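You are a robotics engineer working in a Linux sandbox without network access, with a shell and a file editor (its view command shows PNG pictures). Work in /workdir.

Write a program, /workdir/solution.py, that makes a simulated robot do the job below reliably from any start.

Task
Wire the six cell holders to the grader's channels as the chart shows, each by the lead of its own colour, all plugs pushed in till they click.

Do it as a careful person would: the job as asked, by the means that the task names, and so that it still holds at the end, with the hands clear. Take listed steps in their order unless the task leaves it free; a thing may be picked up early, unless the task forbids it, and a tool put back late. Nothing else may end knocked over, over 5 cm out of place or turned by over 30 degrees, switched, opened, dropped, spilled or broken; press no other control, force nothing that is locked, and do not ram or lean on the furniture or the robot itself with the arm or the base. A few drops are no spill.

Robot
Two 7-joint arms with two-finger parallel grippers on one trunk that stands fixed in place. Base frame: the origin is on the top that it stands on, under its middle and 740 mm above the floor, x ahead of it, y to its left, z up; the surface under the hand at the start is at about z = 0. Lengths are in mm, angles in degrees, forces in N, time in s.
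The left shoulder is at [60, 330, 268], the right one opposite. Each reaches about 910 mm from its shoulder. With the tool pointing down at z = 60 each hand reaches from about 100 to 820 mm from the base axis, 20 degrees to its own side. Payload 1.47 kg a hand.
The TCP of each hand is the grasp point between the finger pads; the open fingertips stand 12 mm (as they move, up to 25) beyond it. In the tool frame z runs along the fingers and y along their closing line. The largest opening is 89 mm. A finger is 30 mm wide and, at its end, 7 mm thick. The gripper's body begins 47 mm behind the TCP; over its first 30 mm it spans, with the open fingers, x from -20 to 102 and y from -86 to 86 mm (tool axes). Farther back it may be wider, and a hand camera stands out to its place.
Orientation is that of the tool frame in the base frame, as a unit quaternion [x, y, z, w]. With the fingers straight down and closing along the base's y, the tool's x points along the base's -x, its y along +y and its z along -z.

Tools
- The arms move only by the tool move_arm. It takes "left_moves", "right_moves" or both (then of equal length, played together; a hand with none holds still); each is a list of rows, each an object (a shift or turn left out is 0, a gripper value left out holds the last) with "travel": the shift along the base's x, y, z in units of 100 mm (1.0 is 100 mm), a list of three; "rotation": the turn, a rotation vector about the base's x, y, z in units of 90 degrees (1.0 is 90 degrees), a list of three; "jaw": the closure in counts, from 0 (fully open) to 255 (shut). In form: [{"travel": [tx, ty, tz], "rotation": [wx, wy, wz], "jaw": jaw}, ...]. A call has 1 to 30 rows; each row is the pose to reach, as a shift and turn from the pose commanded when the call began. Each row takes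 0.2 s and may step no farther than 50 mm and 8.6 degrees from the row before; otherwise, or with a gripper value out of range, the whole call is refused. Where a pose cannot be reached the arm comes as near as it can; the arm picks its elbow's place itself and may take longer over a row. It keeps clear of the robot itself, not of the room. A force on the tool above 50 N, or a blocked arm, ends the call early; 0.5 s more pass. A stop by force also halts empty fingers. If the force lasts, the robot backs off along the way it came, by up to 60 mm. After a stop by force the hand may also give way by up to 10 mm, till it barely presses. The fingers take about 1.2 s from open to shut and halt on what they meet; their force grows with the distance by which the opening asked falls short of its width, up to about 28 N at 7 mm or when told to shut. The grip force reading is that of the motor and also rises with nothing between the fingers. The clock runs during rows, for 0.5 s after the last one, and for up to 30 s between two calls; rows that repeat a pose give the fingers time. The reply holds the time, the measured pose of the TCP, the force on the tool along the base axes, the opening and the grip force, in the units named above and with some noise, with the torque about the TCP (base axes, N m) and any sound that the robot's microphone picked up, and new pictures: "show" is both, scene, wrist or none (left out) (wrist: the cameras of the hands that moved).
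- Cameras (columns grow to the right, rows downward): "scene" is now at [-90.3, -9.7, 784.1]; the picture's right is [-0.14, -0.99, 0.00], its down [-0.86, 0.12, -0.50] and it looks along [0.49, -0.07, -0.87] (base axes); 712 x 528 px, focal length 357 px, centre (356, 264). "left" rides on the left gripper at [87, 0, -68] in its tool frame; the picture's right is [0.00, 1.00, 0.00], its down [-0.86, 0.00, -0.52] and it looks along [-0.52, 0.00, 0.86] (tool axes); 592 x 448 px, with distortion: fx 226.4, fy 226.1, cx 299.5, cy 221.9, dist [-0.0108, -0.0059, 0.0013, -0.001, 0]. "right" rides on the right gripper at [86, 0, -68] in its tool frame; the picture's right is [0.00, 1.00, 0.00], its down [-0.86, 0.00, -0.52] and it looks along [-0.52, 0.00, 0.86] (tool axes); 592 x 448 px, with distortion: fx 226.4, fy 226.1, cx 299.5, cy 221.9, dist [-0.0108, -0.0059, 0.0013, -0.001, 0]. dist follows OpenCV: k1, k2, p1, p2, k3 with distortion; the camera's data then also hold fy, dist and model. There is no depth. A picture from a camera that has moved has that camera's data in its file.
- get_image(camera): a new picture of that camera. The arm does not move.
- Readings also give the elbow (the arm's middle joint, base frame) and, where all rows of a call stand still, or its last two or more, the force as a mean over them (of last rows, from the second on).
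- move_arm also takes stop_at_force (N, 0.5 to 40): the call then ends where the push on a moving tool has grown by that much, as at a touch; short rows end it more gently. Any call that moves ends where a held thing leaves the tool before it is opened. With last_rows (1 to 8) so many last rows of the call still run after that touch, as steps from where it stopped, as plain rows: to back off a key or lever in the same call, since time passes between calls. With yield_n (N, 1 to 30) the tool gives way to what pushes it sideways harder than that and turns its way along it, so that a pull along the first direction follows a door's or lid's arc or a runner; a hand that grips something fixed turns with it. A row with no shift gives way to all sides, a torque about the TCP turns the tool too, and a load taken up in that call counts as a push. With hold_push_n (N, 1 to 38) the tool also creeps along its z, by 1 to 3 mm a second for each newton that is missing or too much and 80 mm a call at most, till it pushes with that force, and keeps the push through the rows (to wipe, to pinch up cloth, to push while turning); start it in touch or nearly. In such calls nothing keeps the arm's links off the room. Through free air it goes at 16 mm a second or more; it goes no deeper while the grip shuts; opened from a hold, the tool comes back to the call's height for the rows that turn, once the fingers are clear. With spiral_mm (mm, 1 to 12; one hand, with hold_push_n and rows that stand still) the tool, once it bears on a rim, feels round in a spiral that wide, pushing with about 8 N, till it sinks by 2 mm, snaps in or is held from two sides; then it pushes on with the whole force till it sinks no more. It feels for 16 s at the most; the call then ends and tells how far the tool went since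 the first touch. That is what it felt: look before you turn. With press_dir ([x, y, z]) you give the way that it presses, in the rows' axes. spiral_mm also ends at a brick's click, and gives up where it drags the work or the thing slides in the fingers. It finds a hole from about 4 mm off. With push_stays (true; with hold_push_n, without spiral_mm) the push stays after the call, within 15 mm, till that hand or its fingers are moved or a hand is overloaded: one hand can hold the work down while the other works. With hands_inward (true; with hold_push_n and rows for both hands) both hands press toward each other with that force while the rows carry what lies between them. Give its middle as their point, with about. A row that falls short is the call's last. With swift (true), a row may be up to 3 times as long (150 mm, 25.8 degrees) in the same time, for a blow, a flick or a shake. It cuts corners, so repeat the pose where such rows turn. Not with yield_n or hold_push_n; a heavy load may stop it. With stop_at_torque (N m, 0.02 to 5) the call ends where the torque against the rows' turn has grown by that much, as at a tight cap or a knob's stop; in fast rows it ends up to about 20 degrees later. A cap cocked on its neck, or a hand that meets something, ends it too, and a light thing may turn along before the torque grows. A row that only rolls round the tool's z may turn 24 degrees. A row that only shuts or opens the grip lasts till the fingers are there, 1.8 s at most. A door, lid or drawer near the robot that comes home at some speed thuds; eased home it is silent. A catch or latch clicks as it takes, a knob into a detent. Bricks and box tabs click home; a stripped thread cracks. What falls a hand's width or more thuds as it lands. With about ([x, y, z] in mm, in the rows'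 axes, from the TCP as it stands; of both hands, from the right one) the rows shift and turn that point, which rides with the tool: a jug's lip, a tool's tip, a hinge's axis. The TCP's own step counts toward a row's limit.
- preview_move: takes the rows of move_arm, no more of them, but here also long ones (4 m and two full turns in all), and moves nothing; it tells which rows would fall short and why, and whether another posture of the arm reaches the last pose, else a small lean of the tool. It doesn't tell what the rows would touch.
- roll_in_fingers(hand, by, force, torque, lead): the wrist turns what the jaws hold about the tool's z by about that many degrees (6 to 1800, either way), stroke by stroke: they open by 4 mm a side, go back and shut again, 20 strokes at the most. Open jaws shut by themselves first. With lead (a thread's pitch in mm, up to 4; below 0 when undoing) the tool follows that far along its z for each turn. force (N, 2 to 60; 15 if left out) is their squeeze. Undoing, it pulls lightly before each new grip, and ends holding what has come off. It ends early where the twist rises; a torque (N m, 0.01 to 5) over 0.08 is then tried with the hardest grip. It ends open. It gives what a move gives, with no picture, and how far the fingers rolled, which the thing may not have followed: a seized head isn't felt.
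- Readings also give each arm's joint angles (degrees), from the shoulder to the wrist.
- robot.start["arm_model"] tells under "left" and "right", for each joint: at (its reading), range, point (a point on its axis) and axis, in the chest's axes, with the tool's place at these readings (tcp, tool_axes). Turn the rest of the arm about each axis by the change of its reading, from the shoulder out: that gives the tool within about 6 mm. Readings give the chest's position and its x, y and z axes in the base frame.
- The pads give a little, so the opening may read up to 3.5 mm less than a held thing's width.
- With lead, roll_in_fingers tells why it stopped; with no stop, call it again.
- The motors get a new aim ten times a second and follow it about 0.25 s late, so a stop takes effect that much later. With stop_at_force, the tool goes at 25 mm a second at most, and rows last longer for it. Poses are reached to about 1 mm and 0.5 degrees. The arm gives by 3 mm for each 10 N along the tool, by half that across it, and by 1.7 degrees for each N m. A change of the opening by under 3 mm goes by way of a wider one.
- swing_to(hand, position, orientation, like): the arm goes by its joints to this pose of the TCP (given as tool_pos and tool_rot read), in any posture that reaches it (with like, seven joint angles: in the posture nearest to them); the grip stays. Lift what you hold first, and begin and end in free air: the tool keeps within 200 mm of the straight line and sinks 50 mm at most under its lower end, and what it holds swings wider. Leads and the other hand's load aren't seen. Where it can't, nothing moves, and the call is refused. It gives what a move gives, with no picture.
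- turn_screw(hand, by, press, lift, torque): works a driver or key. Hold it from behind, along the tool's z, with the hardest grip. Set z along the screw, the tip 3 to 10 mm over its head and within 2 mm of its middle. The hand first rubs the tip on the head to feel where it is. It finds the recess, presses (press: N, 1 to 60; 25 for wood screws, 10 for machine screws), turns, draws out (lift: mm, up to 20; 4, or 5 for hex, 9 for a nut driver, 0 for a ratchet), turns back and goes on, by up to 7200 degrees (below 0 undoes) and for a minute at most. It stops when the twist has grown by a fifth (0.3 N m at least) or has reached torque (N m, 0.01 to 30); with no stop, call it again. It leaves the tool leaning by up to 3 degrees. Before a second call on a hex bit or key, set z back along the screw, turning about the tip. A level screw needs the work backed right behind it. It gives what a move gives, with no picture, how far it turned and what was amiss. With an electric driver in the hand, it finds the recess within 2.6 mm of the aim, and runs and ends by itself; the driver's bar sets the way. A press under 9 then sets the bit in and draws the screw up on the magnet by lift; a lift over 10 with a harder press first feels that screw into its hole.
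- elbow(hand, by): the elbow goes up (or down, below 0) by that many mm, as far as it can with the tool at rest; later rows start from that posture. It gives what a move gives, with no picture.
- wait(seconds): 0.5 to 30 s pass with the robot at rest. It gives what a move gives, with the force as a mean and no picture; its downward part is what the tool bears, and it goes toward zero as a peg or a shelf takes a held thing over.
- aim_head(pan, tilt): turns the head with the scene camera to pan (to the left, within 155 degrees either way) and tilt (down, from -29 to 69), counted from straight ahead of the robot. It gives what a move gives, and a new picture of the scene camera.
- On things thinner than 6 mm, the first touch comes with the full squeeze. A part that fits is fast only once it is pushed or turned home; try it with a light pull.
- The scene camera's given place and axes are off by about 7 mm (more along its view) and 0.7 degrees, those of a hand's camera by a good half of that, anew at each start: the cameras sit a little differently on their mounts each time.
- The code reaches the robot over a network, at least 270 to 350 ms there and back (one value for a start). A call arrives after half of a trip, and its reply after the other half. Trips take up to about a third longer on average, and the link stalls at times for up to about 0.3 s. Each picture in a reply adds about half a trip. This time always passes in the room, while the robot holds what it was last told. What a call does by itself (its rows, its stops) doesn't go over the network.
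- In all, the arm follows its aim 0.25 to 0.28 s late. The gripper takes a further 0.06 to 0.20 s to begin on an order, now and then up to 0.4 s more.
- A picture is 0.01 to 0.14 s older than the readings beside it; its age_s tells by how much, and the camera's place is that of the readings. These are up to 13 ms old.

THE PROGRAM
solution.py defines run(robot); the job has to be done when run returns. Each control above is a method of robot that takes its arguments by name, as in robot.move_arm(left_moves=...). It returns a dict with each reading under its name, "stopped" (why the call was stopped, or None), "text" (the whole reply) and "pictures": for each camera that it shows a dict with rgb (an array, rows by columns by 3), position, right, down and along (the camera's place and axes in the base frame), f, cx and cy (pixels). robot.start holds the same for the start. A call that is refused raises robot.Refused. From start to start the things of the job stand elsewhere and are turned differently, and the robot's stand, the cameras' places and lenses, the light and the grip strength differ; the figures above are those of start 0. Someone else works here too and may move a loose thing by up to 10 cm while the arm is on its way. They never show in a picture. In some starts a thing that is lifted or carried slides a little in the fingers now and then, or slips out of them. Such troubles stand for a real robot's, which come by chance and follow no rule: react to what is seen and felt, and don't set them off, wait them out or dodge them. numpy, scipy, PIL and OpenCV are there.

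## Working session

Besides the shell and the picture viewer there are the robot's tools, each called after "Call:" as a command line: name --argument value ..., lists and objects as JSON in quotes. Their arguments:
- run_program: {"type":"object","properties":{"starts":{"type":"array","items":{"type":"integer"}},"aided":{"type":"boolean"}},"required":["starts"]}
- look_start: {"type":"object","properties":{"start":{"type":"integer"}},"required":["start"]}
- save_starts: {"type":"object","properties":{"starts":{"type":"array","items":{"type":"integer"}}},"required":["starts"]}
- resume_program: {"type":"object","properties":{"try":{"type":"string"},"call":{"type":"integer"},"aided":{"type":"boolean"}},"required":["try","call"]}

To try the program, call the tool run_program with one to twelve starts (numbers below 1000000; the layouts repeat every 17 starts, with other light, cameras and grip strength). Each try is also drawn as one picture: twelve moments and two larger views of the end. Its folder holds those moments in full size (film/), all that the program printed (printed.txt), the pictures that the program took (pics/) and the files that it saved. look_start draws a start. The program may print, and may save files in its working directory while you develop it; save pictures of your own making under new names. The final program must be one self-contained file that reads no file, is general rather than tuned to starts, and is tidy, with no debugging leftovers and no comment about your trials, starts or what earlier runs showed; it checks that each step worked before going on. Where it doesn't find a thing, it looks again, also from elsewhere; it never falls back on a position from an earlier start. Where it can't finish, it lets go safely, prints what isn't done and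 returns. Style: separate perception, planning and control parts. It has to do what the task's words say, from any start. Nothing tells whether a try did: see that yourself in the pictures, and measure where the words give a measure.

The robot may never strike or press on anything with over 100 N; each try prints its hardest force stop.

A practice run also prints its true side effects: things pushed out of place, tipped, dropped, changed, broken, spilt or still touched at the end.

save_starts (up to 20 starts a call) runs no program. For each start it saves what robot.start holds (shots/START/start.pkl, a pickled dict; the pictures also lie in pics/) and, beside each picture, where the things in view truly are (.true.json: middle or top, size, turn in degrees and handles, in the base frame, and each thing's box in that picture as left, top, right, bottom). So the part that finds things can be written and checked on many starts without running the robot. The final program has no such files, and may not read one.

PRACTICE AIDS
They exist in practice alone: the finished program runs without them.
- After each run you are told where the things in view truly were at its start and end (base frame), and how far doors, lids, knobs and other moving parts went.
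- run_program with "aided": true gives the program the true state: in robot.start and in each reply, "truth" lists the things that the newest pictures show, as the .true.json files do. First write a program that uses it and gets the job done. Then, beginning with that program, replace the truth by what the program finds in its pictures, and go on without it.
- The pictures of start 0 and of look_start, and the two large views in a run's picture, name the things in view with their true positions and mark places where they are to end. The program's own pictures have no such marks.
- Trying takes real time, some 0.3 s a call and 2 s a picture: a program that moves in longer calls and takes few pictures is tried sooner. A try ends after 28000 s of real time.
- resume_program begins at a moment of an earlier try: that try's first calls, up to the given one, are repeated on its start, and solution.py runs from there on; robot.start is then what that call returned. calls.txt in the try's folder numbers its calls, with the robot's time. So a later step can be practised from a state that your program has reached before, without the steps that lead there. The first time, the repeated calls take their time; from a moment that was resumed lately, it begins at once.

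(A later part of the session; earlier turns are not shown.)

```bash
cd /workdir; cat src/b_perception.py; cat dev/base.py; cat tmp/cam.py; cat tmp/grid.py
```

```text
# ======================================================================================
# Perception
# ======================================================================================


def ramp(values, low, high):
    return np.clip((values - low) / (high - low), 0.0, 1.0)


def plane_grid(origin, across, down, size, step):
    """Rows by columns of points on a plane."""
    columns, rows = np.meshgrid(np.arange(0, size[0] + step / 2, step),
                                np.arange(0, size[1] + step / 2, step))
    return origin + columns[..., None] * np.asarray(across) + rows[..., None] * np.asarray(down)


class View:
    """A picture with its camera, and what each pixel's colour tells."""

    def __init__(self, picture, mount=None, solids=()):
        """mount corrects the camera's place (mm) and turn (degrees); solids hide the bench."""
        self.picture = picture
        self.rgb = picture["rgb"]
        self.solids = solids
        given = np.array([picture["right"], picture["down"], picture["along"]], float).T
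        self.frame = Frame(np.array(picture["position"], float),
                           Rotation.from_matrix(given).as_matrix())
        if mount is not None:
            twist = Rotation.from_rotvec(mount[3:], degrees=True).as_matrix()
            self.frame = self.frame.carrying(Frame(mount[:3], twist))
        self.focal = np.array([picture["f"], picture.get("fy", picture["f"])])
        self.centre = np.array([picture["cx"], picture["cy"]])
        self.distortion = np.array(picture.get("dist", np.zeros(5)), float)

    def project(self, points):
        """Pixels of points; those far outside the field of view land well off the picture."""
        local = self.frame.to_local(points)
        flat = local[..., :2] / np.maximum(local[..., 2:], 1.0)
        x, y = flat[..., 0], flat[..., 1]
        squared = np.minimum(x * x + y * y, 3.0)
        k1, k2, p1, p2, k3 = self.distortion
        gain = 1 + squared * (k1 + squared * (k2 + squared * k3))
        xc, yc = np.clip(x, -2, 2), np.clip(y, -2, 2)
        bent = np.stack([x * gain + 2 * p1 * xc * yc + p2 * (squared + 2 * xc * xc),
                         y * gain + p1 * (squared + 2 * yc * yc) + 2 * p2 * xc * yc], -1)
        return bent * self.focal + self.centre

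    def pixels_per_mm(self, point):
        return self.focal[0] / max(self.frame.to_local(point)[2], 1.0)

    def sample(self, image, points):
        """The image's values at the points, 0 off the picture."""
        points = np.asarray(points, float)
        pixels = np.clip(self.project(points).reshape(-1, 2), -9, 9999).astype(np.float32)
        count, width = len(pixels), 1024
        pixels = np.pad(pixels, ((0, -count % width), (0, 0))).reshape(-1, width, 2)
        values = cv2.remap(image, pixels, None, cv2.INTER_LINEAR)
        return values.reshape((-1,) + image.shape[2:])[:count].reshape(
            points.shape[:-1] + image.shape[2:])

    @cached_property
    def open(self):
        """1 where no known solid stands in the way."""
        mask = np.ones(self.rgb.shape[:2], np.uint8)
        for solid in self.solids:
            points = edge_points(solid)
            points = points[self.frame.to_local(points)[:, 2] > 5]
            if len(points) > 2:
                pixels = np.clip(self.project(points), -5000, 5000).round().astype(np.int32)
                cv2.fillConvexPoly(mask, cv2.convexHull(pixels), 0)
        return cv2.erode(mask, np.ones((3, 3))).astype(np.float32)

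    @cached_property
    def brightness(self):
        return self.rgb.max(2).astype(np.float32)

    @cached_property
    def relative(self):
        """The picture as a multiple of the bench top's colour."""
        bench = plane_grid([440, 380, 0], [0, -1, 0], [-1, 0, 0], (800, 320), 5)
        rgb = self.rgb.astype(np.float32)
        seen = self.sample(rgb, bench)[self.sample(self.open, bench) > 0.99]
        if len(seen) < 100:
            seen = rgb[self.open > 0]
        return rgb / np.maximum(np.median(seen, 0), 1).astype(np.float32)

    @cached_property
    def colours(self):
        """For each lead colour, how much of each pixel it fills (0 to 1)."""
        relative = self.relative
        chroma = (relative - relative.mean(2, keepdims=True)) / (
            relative.mean(2, keepdims=True) + 0.1)
        tints = np.array([TINTS[name] for name in COLOURS[:-1]], np.float32)
        hues = (tints - tints.mean(1, keepdims=True)) / (tints.mean(1, keepdims=True) + 0.1)
        lengths = np.linalg.norm(hues, axis=1)
        along = chroma @ (hues / lengths[:, None]).T
        nearest = along.argmax(2)
        maps = {name: ramp(along[..., i] / lengths[i], 0.32, 0.72) * (nearest == i)
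                for i, name in enumerate(COLOURS[:-1])}
        maps["white"] = ramp((relative / np.float32(TINTS["white"])).min(2), 0.55, 0.80)
        return {name: image.astype(np.float32) for name, image in maps.items()}

    @cached_property
    def any_colour(self):
        return np.max(list(self.colours.values()), 0)

    @cached_property
    def dark(self):
        """How much of each pixel is black plastic."""
        return (ramp(self.relative.max(2), 0.85, 0.50) * (1 - self.any_colour)).astype(np.float32)


def edge_points(solid, steps=5):
    """Points on the lines between all corners of a convex solid."""
    first, second = np.triu_indices(len(solid), 1)
    shares = np.linspace(0, 1, steps)[:, None, None]
    return (solid[first] * (1 - shares) + solid[second] * shares).reshape(-1, 3)


# ---- the rail and the chart ----------------------------------------------------------


def find_rail(view):
    """The rail by the coloured patches that its holders' lids and fronts make, or None."""
    step, patch, patch_middle = 4.0, (15, 35), 33.0
    shifts = np.round(-SOCKET_Y[list(HOLDERS)] / step).astype(int)
    best = (0.0,)
    for heading in np.arange(-40, 41, 2.0):
        around = level_frame([500, 0, SOCKET_HEIGHT + 21], heading)
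        grid = around.to_base(plane_grid([300, 700, 0], [0, -1, 0], [-1, 0, 0], (1400, 600), step))
        lids = np.array([cv2.blur(view.sample(view.colours[name], grid), patch)
                         for name in COLOURS])
        slots = np.array([np.roll(lids, -shift, 2) for shift in shifts])
        score = slots.max(0).sum(0) + slots.max(1).sum(0)
        row, column = np.unravel_index(score.argmax(), score.shape)
        if score[row, column] > best[0]:
            best = (score[row, column], heading, grid[row, column], slots[:, :, row, column])
    if len(best) == 1:
        return None
    _, heading, middle, fills = best
    slots, names = linear_sum_assignment(-fills)
    if np.sort(fills[slots, names])[0] < 0.3:
        return None
    origin = np.r_[(middle - patch_middle * direction(heading))[:2], SOCKET_HEIGHT]
    return Rail(level_frame(origin, heading),
                {HOLDERS[slot]: COLOURS[name] for slot, name in zip(slots, names)})


def read_chart(view, rail):
    """The colours of the chart's rows from the top down, or None."""
    step, swatch = 2.0, (21, 9)
    down = -turn("y", CHART_LEAN) @ UP
    top = CHART_FOOT - 300 * down + [0, 200, 0]
    grid = rail.frame.to_base(plane_grid(top, [0, -1, 0], down, (400, 330), step))
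    places = {}
    for name in COLOURS[:-1]:
        fill = cv2.blur(view.sample(view.colours[name], grid), swatch)
        fill = cv2.GaussianBlur(fill, (0, 0), 2)
        if fill.max() < 0.6:
            return None
        places[name] = np.array(np.unravel_index(fill.argmax(), fill.shape), float)
    order = sorted(places, key=lambda name: places[name][0])
    spots = np.array([places[name] for name in order])
    gaps = np.diff(spots[:, 0])
    rows = np.r_[0, np.cumsum(np.round(gaps / np.median(gaps)))].astype(int)
    slope, start = np.polyfit(rows, spots, 1)
    if len(set(rows)) < 5 or rows[-1] > 5 or np.abs(spots - start - np.outer(rows, slope)).max() > 4:
        return None
    if rows[-1] == 5:
        white_row = min(set(range(6)) - set(rows))
    else:
        grey = view.sample(view.brightness, grid)
        white_row = max((-1, 5), key=lambda row: empty_box_match(grey, start + row * slope))
    return [name for _, name in sorted(zip(np.r_[rows, white_row], order + ["white"]))]


def empty_box_match(grey, middle):
    """How well an outlined, blank swatch shows near a place of the flattened chart."""
    box = np.ones((19, 35), np.float32)
    cv2.rectangle(box, (3, 2), (31, 16), 0, 1)
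    patch = cv2.getRectSubPix(grey, (43, 25), (float(middle[1]), float(middle[0])))
    return cv2.matchTemplate(patch, cv2.GaussianBlur(box, (0, 0), 1), cv2.TM_CCOEFF_NORMED).max()


# ---- sockets, and the hand cameras' true places ---------------------------------------


def snap_rail(view, rail):
    """Shift and turn a roughly known rail onto the dark discs of the grader's sockets."""
    discs = np.c_[np.zeros(6), SOCKET_Y[list(CHANNELS)], np.zeros(6)][:, None]
    inside, outside = discs + ring(0, 7.0, 8), discs + ring(0, 13.0, 8)
    shifts = np.array(list(product(np.arange(-30, 31, 2.0), np.arange(-26, 27, 2.0), [0.0])))
    best = (0.0, None)
    for twist in np.arange(-4, 4.1, 1.0):
        frame = level_frame(rail.frame.origin, rail.frame.heading + twist)
        dark, light = (view.sample(view.brightness, frame.to_base(part + shifts[:, None, None]))
                       for part in (inside, outside))
        score = (light.min(2) / (dark.max(2) + light.min(2) + 1) - 0.5).clip(0).mean(1)
        if score.max() > best[0]:
            best = (score.max(), Frame(frame.to_base(shifts[score.argmax()]), frame.axes))
    return Rail(best[1], rail.holder_colours) if best[0] > 0.08 else None


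def sight_socket(view, rail, index, reach):
    """The pixel of a socket's middle, looked for within reach of where it should be, or None."""
    step = 0.25
    radius = 10.0 if index in CHANNELS else 3.3
    half = round((radius + 3) / step)
    span = half + round(reach / step)
    socket = rail.socket(index)
    grid = socket.to_base(plane_grid([0, span * step, span * step], [0, -1, 0], [0, 0, -1],
                                     (2 * span * step,) * 2, step))
    rim = socket.to_base(ring(0, radius + 4))
    if view.sample(view.open, rim).min() < 0.99 or view.pixels_per_mm(socket.origin) * radius < 2.2:
        return None
    axis = np.arange(-half, half + 1) * step
    disc = ramp(np.hypot(*np.meshgrid(axis, axis)), radius - step, radius + step)
    disc = cv2.GaussianBlur(disc.astype(np.float32), (0, 0), 0.5 / step)
    score = cv2.matchTemplate(view.sample(view.brightness, grid), disc, cv2.TM_CCOEFF_NORMED)
    row, column = np.unravel_index(score.argmax(), score.shape)
    if score.max() < 0.85 or min(row, column) == 0 or max(row, column) == len(score) - 1:
        return None
    fine = [(a - c) / (2 * (a - 2 * b + c)) for a, b, c in
            (score[row, column - 1:column + 2], score[row - 1:row + 2, column])]
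    offset = (np.array([column, row]) + fine + half - span) * step
    return view.project(socket.to_base([0, -offset[0], -offset[1]]))


def calibrate(shots, rail):
    """Fit the rail and the hand cameras' mounts to the sockets that the shots show.

    shots holds (side, picture, solids). Returns the rail, the mounts by side and the number of
    sightings by side that agree with the fit.
    """
    sides = sorted({side for side, _, _ in shots})
    count = len(SOCKET_Y)
    rough = rail.frame

    def unpack(values):
        frame = level_frame(rough.origin + values[:3], rough.heading + values[3])
        offsets = values[4:4 + 3 * count].reshape(count, 3)
        return (Rail(frame, rail.holder_colours, offsets),
                dict(zip(sides, values[4 + 3 * count:].reshape(-1, 6))))

    spread = np.r_[50, 50, 20, 10, np.full(3 * count, 0.5), [6, 6, 6, 1, 1, 1] * len(sides)]
    values = np.zeros(len(spread))
    for reach in (11.0, 5.0, 2.5):
        fitted, mounts = unpack(values)
        sightings = []
        for side, picture, solids in shots:
            view = View(picture, mounts[side], solids)
            seen = {i: sight_socket(view, fitted, i, reach)
                    for i in (CHANNELS if reach > 5 else range(count))}
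            seen = {i: pixel for i, pixel in seen.items() if pixel is not None}
            if seen:
                sightings.append((side, picture, list(seen), np.array(list(seen.values()))))
        if not sightings:
            return rail, mounts, dict.fromkeys(sides, 0)

        def misses(trial):
            fitted, mounts = unpack(trial)
            places = np.array([fitted.socket(i).origin for i in range(count)])
            return [View(picture, mounts[side]).project(places[seen]) - pixels
                    for side, picture, seen, pixels in sightings]

        values = least_squares(
            lambda trial: np.r_[np.concatenate(misses(trial)).ravel() / 0.25, trial / spread],
            values, loss="soft_l1", x_scale=spread, max_nfev=40).x
    agreeing = dict.fromkeys(sides, 0)
    for (side, *_), miss in zip(sightings, misses(values)):
        agreeing[side] += int((np.linalg.norm(miss, axis=1) < 0.8).sum())
    return *unpack(values), agreeing

import numpy as np, cv2, pickle, time
from scipy.spatial.transform import Rotation as Rot
R0=np.diag([-1.,1.,-1.])
def toolR(yaw=0,pitch=0):
    return Rot.from_euler('z',yaw,degrees=True).as_matrix()@Rot.from_euler('y',-pitch,degrees=True).as_matrix()@R0
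KNOWN=('left_','right_','chest','head pan','clock','left joints','right joints')
class Bot:
    def __init__(s,robot):
        s.r=robot; s.last=robot.start; s.log=[]
        s.cmd={h:(np.array(robot.start[h+'_tool_pos'],float),Rot.from_quat(robot.start[h+'_tool_rot']).as_matrix()) for h in('left','right')}
    def pose(s,h):
        return np.array(s.last[h+'_tool_pos'],float),Rot.from_quat(s.last[h+'_tool_rot']).as_matrix()
    def go(s,h,p=None,R=None,jaw=None,step=40,rstep=8,extra=0,**kw):
        p0,Ra=s.cmd[h]
        p=p0 if p is None else np.array(p,float); R=Ra if R is None else R
        rv=Rot.from_matrix(R@Ra.T).as_rotvec(degrees=True)
        n=max(1,int(np.ceil(max(np.linalg.norm(p-p0)/step,np.linalg.norm(rv)/rstep))))
        rows=[]
        for i in list(range(1,n+1))+[n]*extra:
            row={'travel':((p-p0)*i/n/100).tolist(),'rotation':(rv*i/n/90).tolist()}
            if jaw is not None: row['jaw']=int(jaw)
            rows.append(row)
        s.last=s.r.move_arm(**{h+'_moves':rows},**kw)
        s.cmd[h]=(p,R)
        if s.last['stopped'] or 'hold_push_n' in kw: s.cmd[h]=s.pose(h)
        s.log.append(s.last)
        L=s.last
        print(h[0],np.round(p,1),L[h+'_tool_pos'],np.round(Rot.from_matrix(s.pose(h)[1]@R.T).as_rotvec(degrees=True),1),'w',L[h+'_width'],'F',L.get(h+'_mean force',L[h+'_force']),'t',L['clock'],[l for l in L['text'].split('\n') if not l.startswith(KNOWN) or 'click' in l])
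        return s.last
    def save(s):
        pickle.dump(s.log,open('log.pkl','wb'))
import numpy as np, cv2, json
class Cam:
    def __init__(s,d,rgb=None):
        s.p=np.array(d['position'],float); s.R=np.array([d['right'],d['down'],d['along']],float).T
        u,_,vt=np.linalg.svd(s.R); s.R=u@vt
        s.K=np.array([[d['f'],0,d['cx']],[0,d.get('fy',d['f']),d['cy']],[0,0,1.]]); s.D=np.array(d.get('dist',[0]*5),float)
        s.rgb=rgb if rgb is not None else d.get('rgb')
    def proj(s,P):
        P=np.asarray(P,float); q=(P.reshape(-1,3)-s.p)@s.R
        x,y=q[:,0]/q[:,2],q[:,1]/q[:,2]; r=x*x+y*y; k1,k2,p1,p2,k3=s.D
        g=1+r*(k1+r*(k2+r*k3))
        xd=x*g+2*p1*x*y+p2*(r+2*x*x); yd=y*g+p1*(r+2*y*y)+2*p2*x*y
        return np.stack([xd*s.K[0,0]+s.K[0,2],yd*s.K[1,1]+s.K[1,2]],-1).reshape(P.shape[:-1]+(2,))
    def ray(s,uv):
        n=cv2.undistortPoints(np.array(uv,float).reshape(-1,1,2),s.K,s.D).reshape(-1,2)
        d=np.c_[n,np.ones(len(n))]@s.R.T
        return d/np.linalg.norm(d,axis=1,keepdims=True)
    def onz(s,uv,z):
        d=s.ray(uv); return s.p+d*((z-s.p[2])/d[:,2:3])
    def onx(s,uv,x):
        d=s.ray(uv); return s.p+d*((x-s.p[0])/d[:,0:1])
    def warp(s,o,u,v,w,h,res):
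        a,b=np.meshgrid(np.arange(int(w/res))*res,np.arange(int(h/res))*res)
        P=np.array(o)+a[...,None]*np.array(u)+b[...,None]*np.array(v)
        m=s.proj(P).astype(np.float32)
        return cv2.remap(s.rgb,m[...,0],m[...,1],cv2.INTER_CUBIC)
def load(f):
    return Cam(json.load(open(f+'.json')),cv2.imread(f+'.png')[...,::-1].copy())
def tri(obs):
    A=np.zeros((3,3));b=np.zeros(3)
    for c,uv in obs:
        d=c.ray(uv)[0]; M=np.eye(3)-np.outer(d,d); A+=M; b+=M@c.p
    P=np.linalg.solve(A,b)
    return P,[np.round(c.proj(P)-uv,1).tolist() for c,uv in obs]
def save(f,rgb): cv2.imwrite(f,np.ascontiguousarray(rgb[...,::-1]))
import cv2, numpy as np, sys
out=sys.argv[1]; cols=int(sys.argv[2]); sc=float(sys.argv[3]); fs=sys.argv[4:]
ims=[]
for f in fs:
    im=cv2.imread(f)
    if 'left' in f or 'right' in f: im=im[::-1,::-1].copy()
    im=cv2.resize(im,(int(592*sc),int(448*sc)),interpolation=cv2.INTER_CUBIC if sc>1 else cv2.INTER_AREA)
    cv2.putText(im,f.split('/')[-1][:-4],(5,18),0,0.6,(0,0,255),2)
    ims.append(im)
while len(ims)%cols: ims.append(np.zeros_like(ims[0]))
cv2.imwrite(out,np.vstack([np.hstack(ims[i:i+cols]) for i in range(0,len(ims),cols)]))
```

View /workdir/start0/pics/000_scene.png

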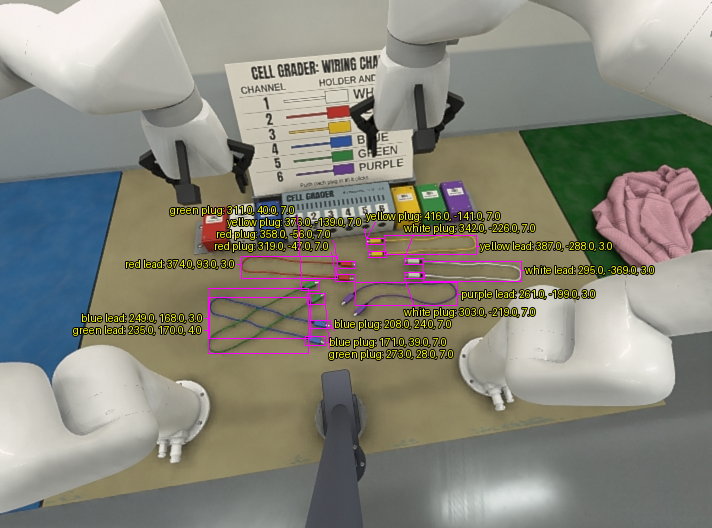

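```bash
cd /workdir; ls runs/003_start0/pics runs/004_start0/pics | tr '\n' ' '; echo; cat runs/003_start0/calls.txt | cut -c1-200 | head -40; cat shots/0/pics/*scene*.true.json | head -c 3000; cat solution.py | tail -45
```

```text
runs/003_start0/pics: 000_left.json 000_left.png 000_right.json 000_right.png 000_scene.json 000_scene.png 002_left.json 002_left.png 002_scene.json 002_scene.png 003_left.json 003_left.png 004_left.json 004_left.png 005_left.json 005_left.png 007_left.json 007_left.png 008_left.json 008_left.png 009_left.json 009_left.png 009_scene.json 009_scene.png 010_left.json 010_left.png 011_left.json 011_left.png 012_left.json 012_left.png 014_left.json 014_left.png 015_left.json 015_left.png 015_scene.json 015_scene.png 016_left.json 016_left.png 016_scene.json 016_scene.png  runs/004_start0/pics: 000_left.json 000_left.png 000_right.json 000_right.png 000_scene.json 000_scene.png 014_left.json 014_left.png 015_left.json 015_left.png 017_left.json 017_left.png 018_left.json 018_left.png 019_left.json 019_left.png 019_scene.json 019_scene.png 020_left.json 020_left.png 023_left.json 023_left.png 028_left.json 028_left.png 033_left.json 033_left.png 038_left.json 038_left.png 042_left.json 042_left.png 044_left.json 044_left.png 044_scene.json 044_scene.png 
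1 1.9 s move_arm
2 3.6 s move_arm
3 5.6 s move_arm
4 7.4 s move_arm
5 8.7 s move_arm
6 11.2 s move_arm
7 13.1 s move_arm
8 16.6 s move_arm
9 18.8 s move_arm
10 20.6 s move_arm
11 22.1 s move_arm
12 25.6 s move_arm
13 27.5 s move_arm
14 31.2 s move_arm
{"time_s": 0.0, "things": [{"name": "red lead", "centre": [374.0, 93.0, 3.0], "corners": [[414.0, 193.0, 2.0], [385.0, 206.0, 2.0], [324.0, -26.0, 7.0], [363.0, -35.0, 7.0]], "top_z": 7.0, "box": [241, 256, 337, 278]}, {"name": "red plug", "centre": [319.0, -47.0, 7.0], "size": [13.0, 13.0, 48.0], "yaw": 90.0, "tilt": 90, "foot_top_z": [0.0, 13.0], "box": [335, 274, 354, 281]}, {"name": "red plug", "centre": [358.0, -56.0, 7.0], "size": [13.0, 13.0, 48.0], "yaw": 74.0, "tilt": 90, "foot_top_z": [0.0, 13.0], "box": [337, 261, 355, 268]}, {"name": "white lead", "centre": [295.0, -369.0, 3.0], "corners": [[338.0, -248.0, 7.0], [298.0, -240.0, 7.0], [257.0, -478.0, 2.0], [285.0, -485.0, 2.0]], "top_z": 7.0, "box": [423, 261, 521, 281]}, {"name": "white plug", "centre": [303.0, -219.0, 7.0], "size": [13.0, 13.0, 48.0], "yaw": 101.0, "tilt": 90, "foot_top_z": [0.0, 13.0], "box": [404, 272, 424, 278]}, {"name": "white plug", "centre": [342.0, -226.0, 7.0], "size": [13.0, 13.0, 48.0], "yaw": 47.0, "tilt": 90, "foot_top_z": [0.0, 13.0], "box": [404, 258, 423, 264]}, {"name": "blue lead", "centre": [249.0, 168.0, 3.0], "corners": [[308.0, 270.0, 2.0], [279.0, 278.0, 2.0], [180.0, 59.0, 7.0], [216.0, 45.0, 7.0]], "top_z": 7.0, "box": [209, 297, 310, 338]}, {"name": "blue plug", "centre": [171.0, 39.0, 7.0], "size": [13.0, 13.0, 48.0], "yaw": 90.0, "tilt": 90, "foot_top_z": [0.0, 13.0], "box": [305, 336, 325, 345]}, {"name": "blue plug", "centre": [208.0, 24.0, 7.0], "size": [13.0, 13.0, 48.0], "yaw": 94.0, "tilt": 90, "foot_top_z": [0.0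, 13.0], "box": [310, 320, 330, 328]}, {"name": "yellow lead", "centre": [387.0, -288.0, 3.0], "corners": [[415.0, -163.0, 7.0], [375.0, -161.0, 7.0], [362.0, -395.0, 2.0], [394.0, -400.0, 2.0]], "top_z": 7.0, "box": [384, 235, 476, 254]}, {"name": "yellow plug", "centre": [376.0, -139.0, 7.0], "size": [13.0, 13.0, 48.0], "yaw": 86.0, "tilt": 90, "foot_top_z": [0.0, 13.0], "box": [368, 251, 386, 257]}, {"name": "yellow plug", "centre": [416.0, -141.0, 7.0], "size": [13.0, 13.0, 48.0], "yaw": 41.0, "tilt": 90, "foot_top_z": [0.0, 13.0], "box": [366, 238, 384, 244]}, {"name": "green lead", "centre": [235.0, 170.0, 4.0], "corners": [[306.0, 61.0, 7.0], [205.0, 277.0, 3.0], [180.0, 267.0, 2.0], [264.0, 48.0, 7.0]], "top_z": 7.0, "box": [208, 288, 308, 353]}, {"name": "green plug", "centre": [273.0, 28.0, 7.0], "size": [13.0, 13.0, 48.0], "yaw": -65.0, "tilt": 89, "foot_top_z": [0.0, 14.0], "box": [307, 293, 325, 304]}, {"name": "green plug", "centre": [311.0, 40.0, 7.0], "size": [13.0, 13.0, 48.0], "yaw": 54.0, "tilt": 90, "foot_top_z": [0.0, 13.0], "box": [301, 280, 319, 290]}, {"name": "purple lead", "centre": [261.0, -199.0, 3.0], "corners": [[275.0, -67.0, 7.0], [243.0, -91.0, 7.0], [235.0, -308.0, 2.0], [268.0, -304.0, 2.0]], "top_z": 7.0, "box": [355, 282, 457, 305]}]}        return s.last
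    def save(s):
        pickle.dump(s.log,open('log.pkl','wb'))
def run(robot):
    b=Bot(robot)
    def prev(h,*poses):
        p0,Ra=b.cmd[h]; rows=[]
        for p,R in poses:
            rows.append({'travel':((np.array(p)-p0)/100).tolist(),'rotation':(Rot.from_matrix(R@Ra.T).as_rotvec(degrees=True)/90).tolist()})
        t=time.time()
        r=robot.preview_move(**{h+'_moves':rows})
        print(h,[p for p,_ in poses],time.time()-t,{k:v for k,v in r.items() if k!='text'} if isinstance(r,dict) else r, r['text'])
    b.go('right',[250,-480,300],toolR(0))
    prev('left',([420,-300,56],toolR(0)))
    prev('left',([300,-200,100],toolR(90)),([420,-373,56],toolR(0)))
    prev('left',([420,-373,56],Rot.from_euler('x',-30,degrees=True).as_matrix()@toolR(0)))
    prev('left',([300,-100,100],toolR(-45)),([300,-100,26],toolR(-90)))
    prev('right',([300,-100,100],toolR(45)),([300,-100,26],toolR(90)))
    prev('right',([200,-100,200],toolR(-45)),([121,-123,26],toolR(-90)))
    prev('right',([200,-100,200],toolR(-45)),([121,0,26],toolR(-90)))
    prev('right',([200,-100,200],toolR(0)),([150,0,26],toolR(0)))
    # touch
    for jaw in (215,160):
        b.go('left',[250,-20,45],toolR(0),jaw=jaw,extra=3)
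        for z in (30,27,26,25,24,23,22,21,20):
            r=b.go('left',[250,-20,z],extra=2)
            if r['left_mean force'][2]>6: break
        b.go('left',[250,-20,45])
    b.go('left',[300,200,200],toolR(0),jaw=0)
    b.go('left',[300,170,230],toolR(0))
    R=toolR(-30,0)
    b.go('right',[330,-200,230],toolR(-90))
    b.go('left',[300,60,230],toolR(0))
    b.go('left',[250,60,200],Rot.from_euler('x',-59,degrees=True).as_matrix()@toolR(-45) if 0 else toolR(0,0))
    # right hand ahead of the left camera
    b.go('left',[200,120,200],toolR(-30,45),jaw=0)
    b.go('right',[370,20,170],toolR(-30),jaw=0)
    for jaw in (0,130,160,185,215):
        b.go('right',jaw=jaw,extra=7)
        b.go('left',extra=1,show='wrist')
    b.go('right',[370,20,170],toolR(-120),extra=3)
    b.go('left',extra=1,show='both')
    b.go('right',[370,20,170],toolR(-210),extra=3,jaw=185)
    b.go('left',extra=1,show='both')
    b.save()
```

```bash
cd /workdir; python tmp/grid.py tmp/a.png 3 1.0 runs/003_start0/pics/00[2-9]_left.png runs/003_start0/pics/01[0-6]_left.png; python tmp/grid.py tmp/b.png 3 1.0 runs/004_start0/pics/0{14,15,17,18,19,20,23,33,44}_left.png; cat tmp/t3.py tmp/t9.py
```

```text
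import sys; sys.path.insert(0,'tmp')
from cam import *
import copy
from scipy.optimize import least_squares
from scipy.spatial.transform import Rotation as Rot
P='runs/003_start0/pics/'
C={i:load(P+'%03d_left'%i) for i in (2,3,4,5,7,8,9,10,11,12,14,15,16)}
off=np.array([325,255,185,110,66,22,-22,-66,-110,-185,-255,-325.])
def S(c,yaw):
    return np.array(c)+off[:,None]*np.array([-np.sin(yaw),np.cos(yaw),0])
def find(c,P,big,rng=8):
    res=0.25; r=10 if big else 3.3; h=r+(3 if big else 3)
    n=int((h+rng)/res); m=int(h/res)
    uv=c.proj(P)
    if not(15<uv[0]<577 and 15<uv[1]<420) or (P-c.p)@c.R[:,2]<20: return None
    im=c.warp(P+[0,n*res,n*res],[0,-1,0],[0,0,-1],(2*n+1.01)*res,(2*n+1.01)*res,res).astype(np.float32).max(2)
    a=np.arange(-m,m+1)*res; rr=np.hypot(*np.meshgrid(a,a))
    T=cv2.GaussianBlur(np.clip((rr-r)/res+.5,0,1).astype(np.float32),(0,0),0.5/res)
    sc=cv2.matchTemplate(im,T,cv2.TM_CCOEFF_NORMED)
    j,i=np.unravel_index(sc.argmax(),sc.shape)
    if sc.max()<0.85 or min(i,j)==0 or max(i,j)==len(sc)-1: return None
    dx=(sc[j,i-1]-sc[j,i+1])/(2*(sc[j,i-1]-2*sc[j,i]+sc[j,i+1])); dy=(sc[j-1,i]-sc[j+1,i])/(2*(sc[j-1,i]-2*sc[j,i]+sc[j+1,i]))
    return c.proj(P+np.array([0,-(i+dx+m-n)*res,-(j+dy+m-n)*res])),sc.max()
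def corr(c,x):
    d=copy.copy(c); d.p=c.p+c.R@x[:3]; d.R=c.R@Rot.from_rotvec(x[3:6]/100).as_matrix()
    if len(x)>6:
        d.K=c.K.copy(); d.K[0,0]*=1+x[6]/100; d.K[1,1]*=1+x[6]/100; d.K[0,2]+=x[7]; d.K[1,2]+=x[8]
    return d
for nint in (6,9):
  x=np.zeros(nint); Pts=S([445,-54,37],0)
  for it in range(3):
    obs=[]
    for i,c in C.items():
        for k in range(12):
            f=find(corr(c,x),Pts[k],3<=k<9,8 if it==0 else 3)
            if f: obs.append((i,k,f[0],f[1]))
    def res(v):
        Q=v[nint:].reshape(12,3); cc={i:corr(c,v[:nint]) for i,c in C.items()}
        return np.r_[np.concatenate([cc[i].proj(Q[k])-uv for i,k,uv,_ in obs]),(Q-Pts).ravel()*0.01]
    r=least_squares(res,np.r_[x,Pts.ravel()],loss='soft_l1',f_scale=0.3)
    x=r.x[:nint]; Pts=r.x[nint:].reshape(12,3)
    e=r.fun[:2*len(obs)].reshape(-1,2)
    print(len(obs),np.round(x,2),'rms',e.std(),np.median(abs(e)))
  print(np.round(Pts,2),np.round(np.diff(Pts[:,1]),2))
  for i in C: print(i,[(k,*np.round(e[n],2).tolist()) for n,(j,k,_,s) in enumerate(obs) if j==i])
import pickle,time,sys,json
exec(open('src/a_model.py').read()+open('src/b_perception.py').read())
np.set_printoptions(precision=1,suppress=True,linewidth=200)
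for s in range(34):
    d=pickle.load(open(f'shots/{s}/start.pkl','rb'))
    v=View(d['pictures']['scene']); t=time.time()
    r=find_rail(v)
    if r is None: print(s,None); continue
    pl=[t_['centre'] for t_ in json.load(open(f'shots/{s}/pics/000_scene.true.json'))['things'] if 'plug' in t_['name']]
    print(s,r.frame.origin,r.frame.heading,''.join(c[0] for c in r.holder_colours.values()),read_chart(v,r),np.sort(-r.frame.to_local(pl)[:,0])[:3],round(time.time()-t,2))
```

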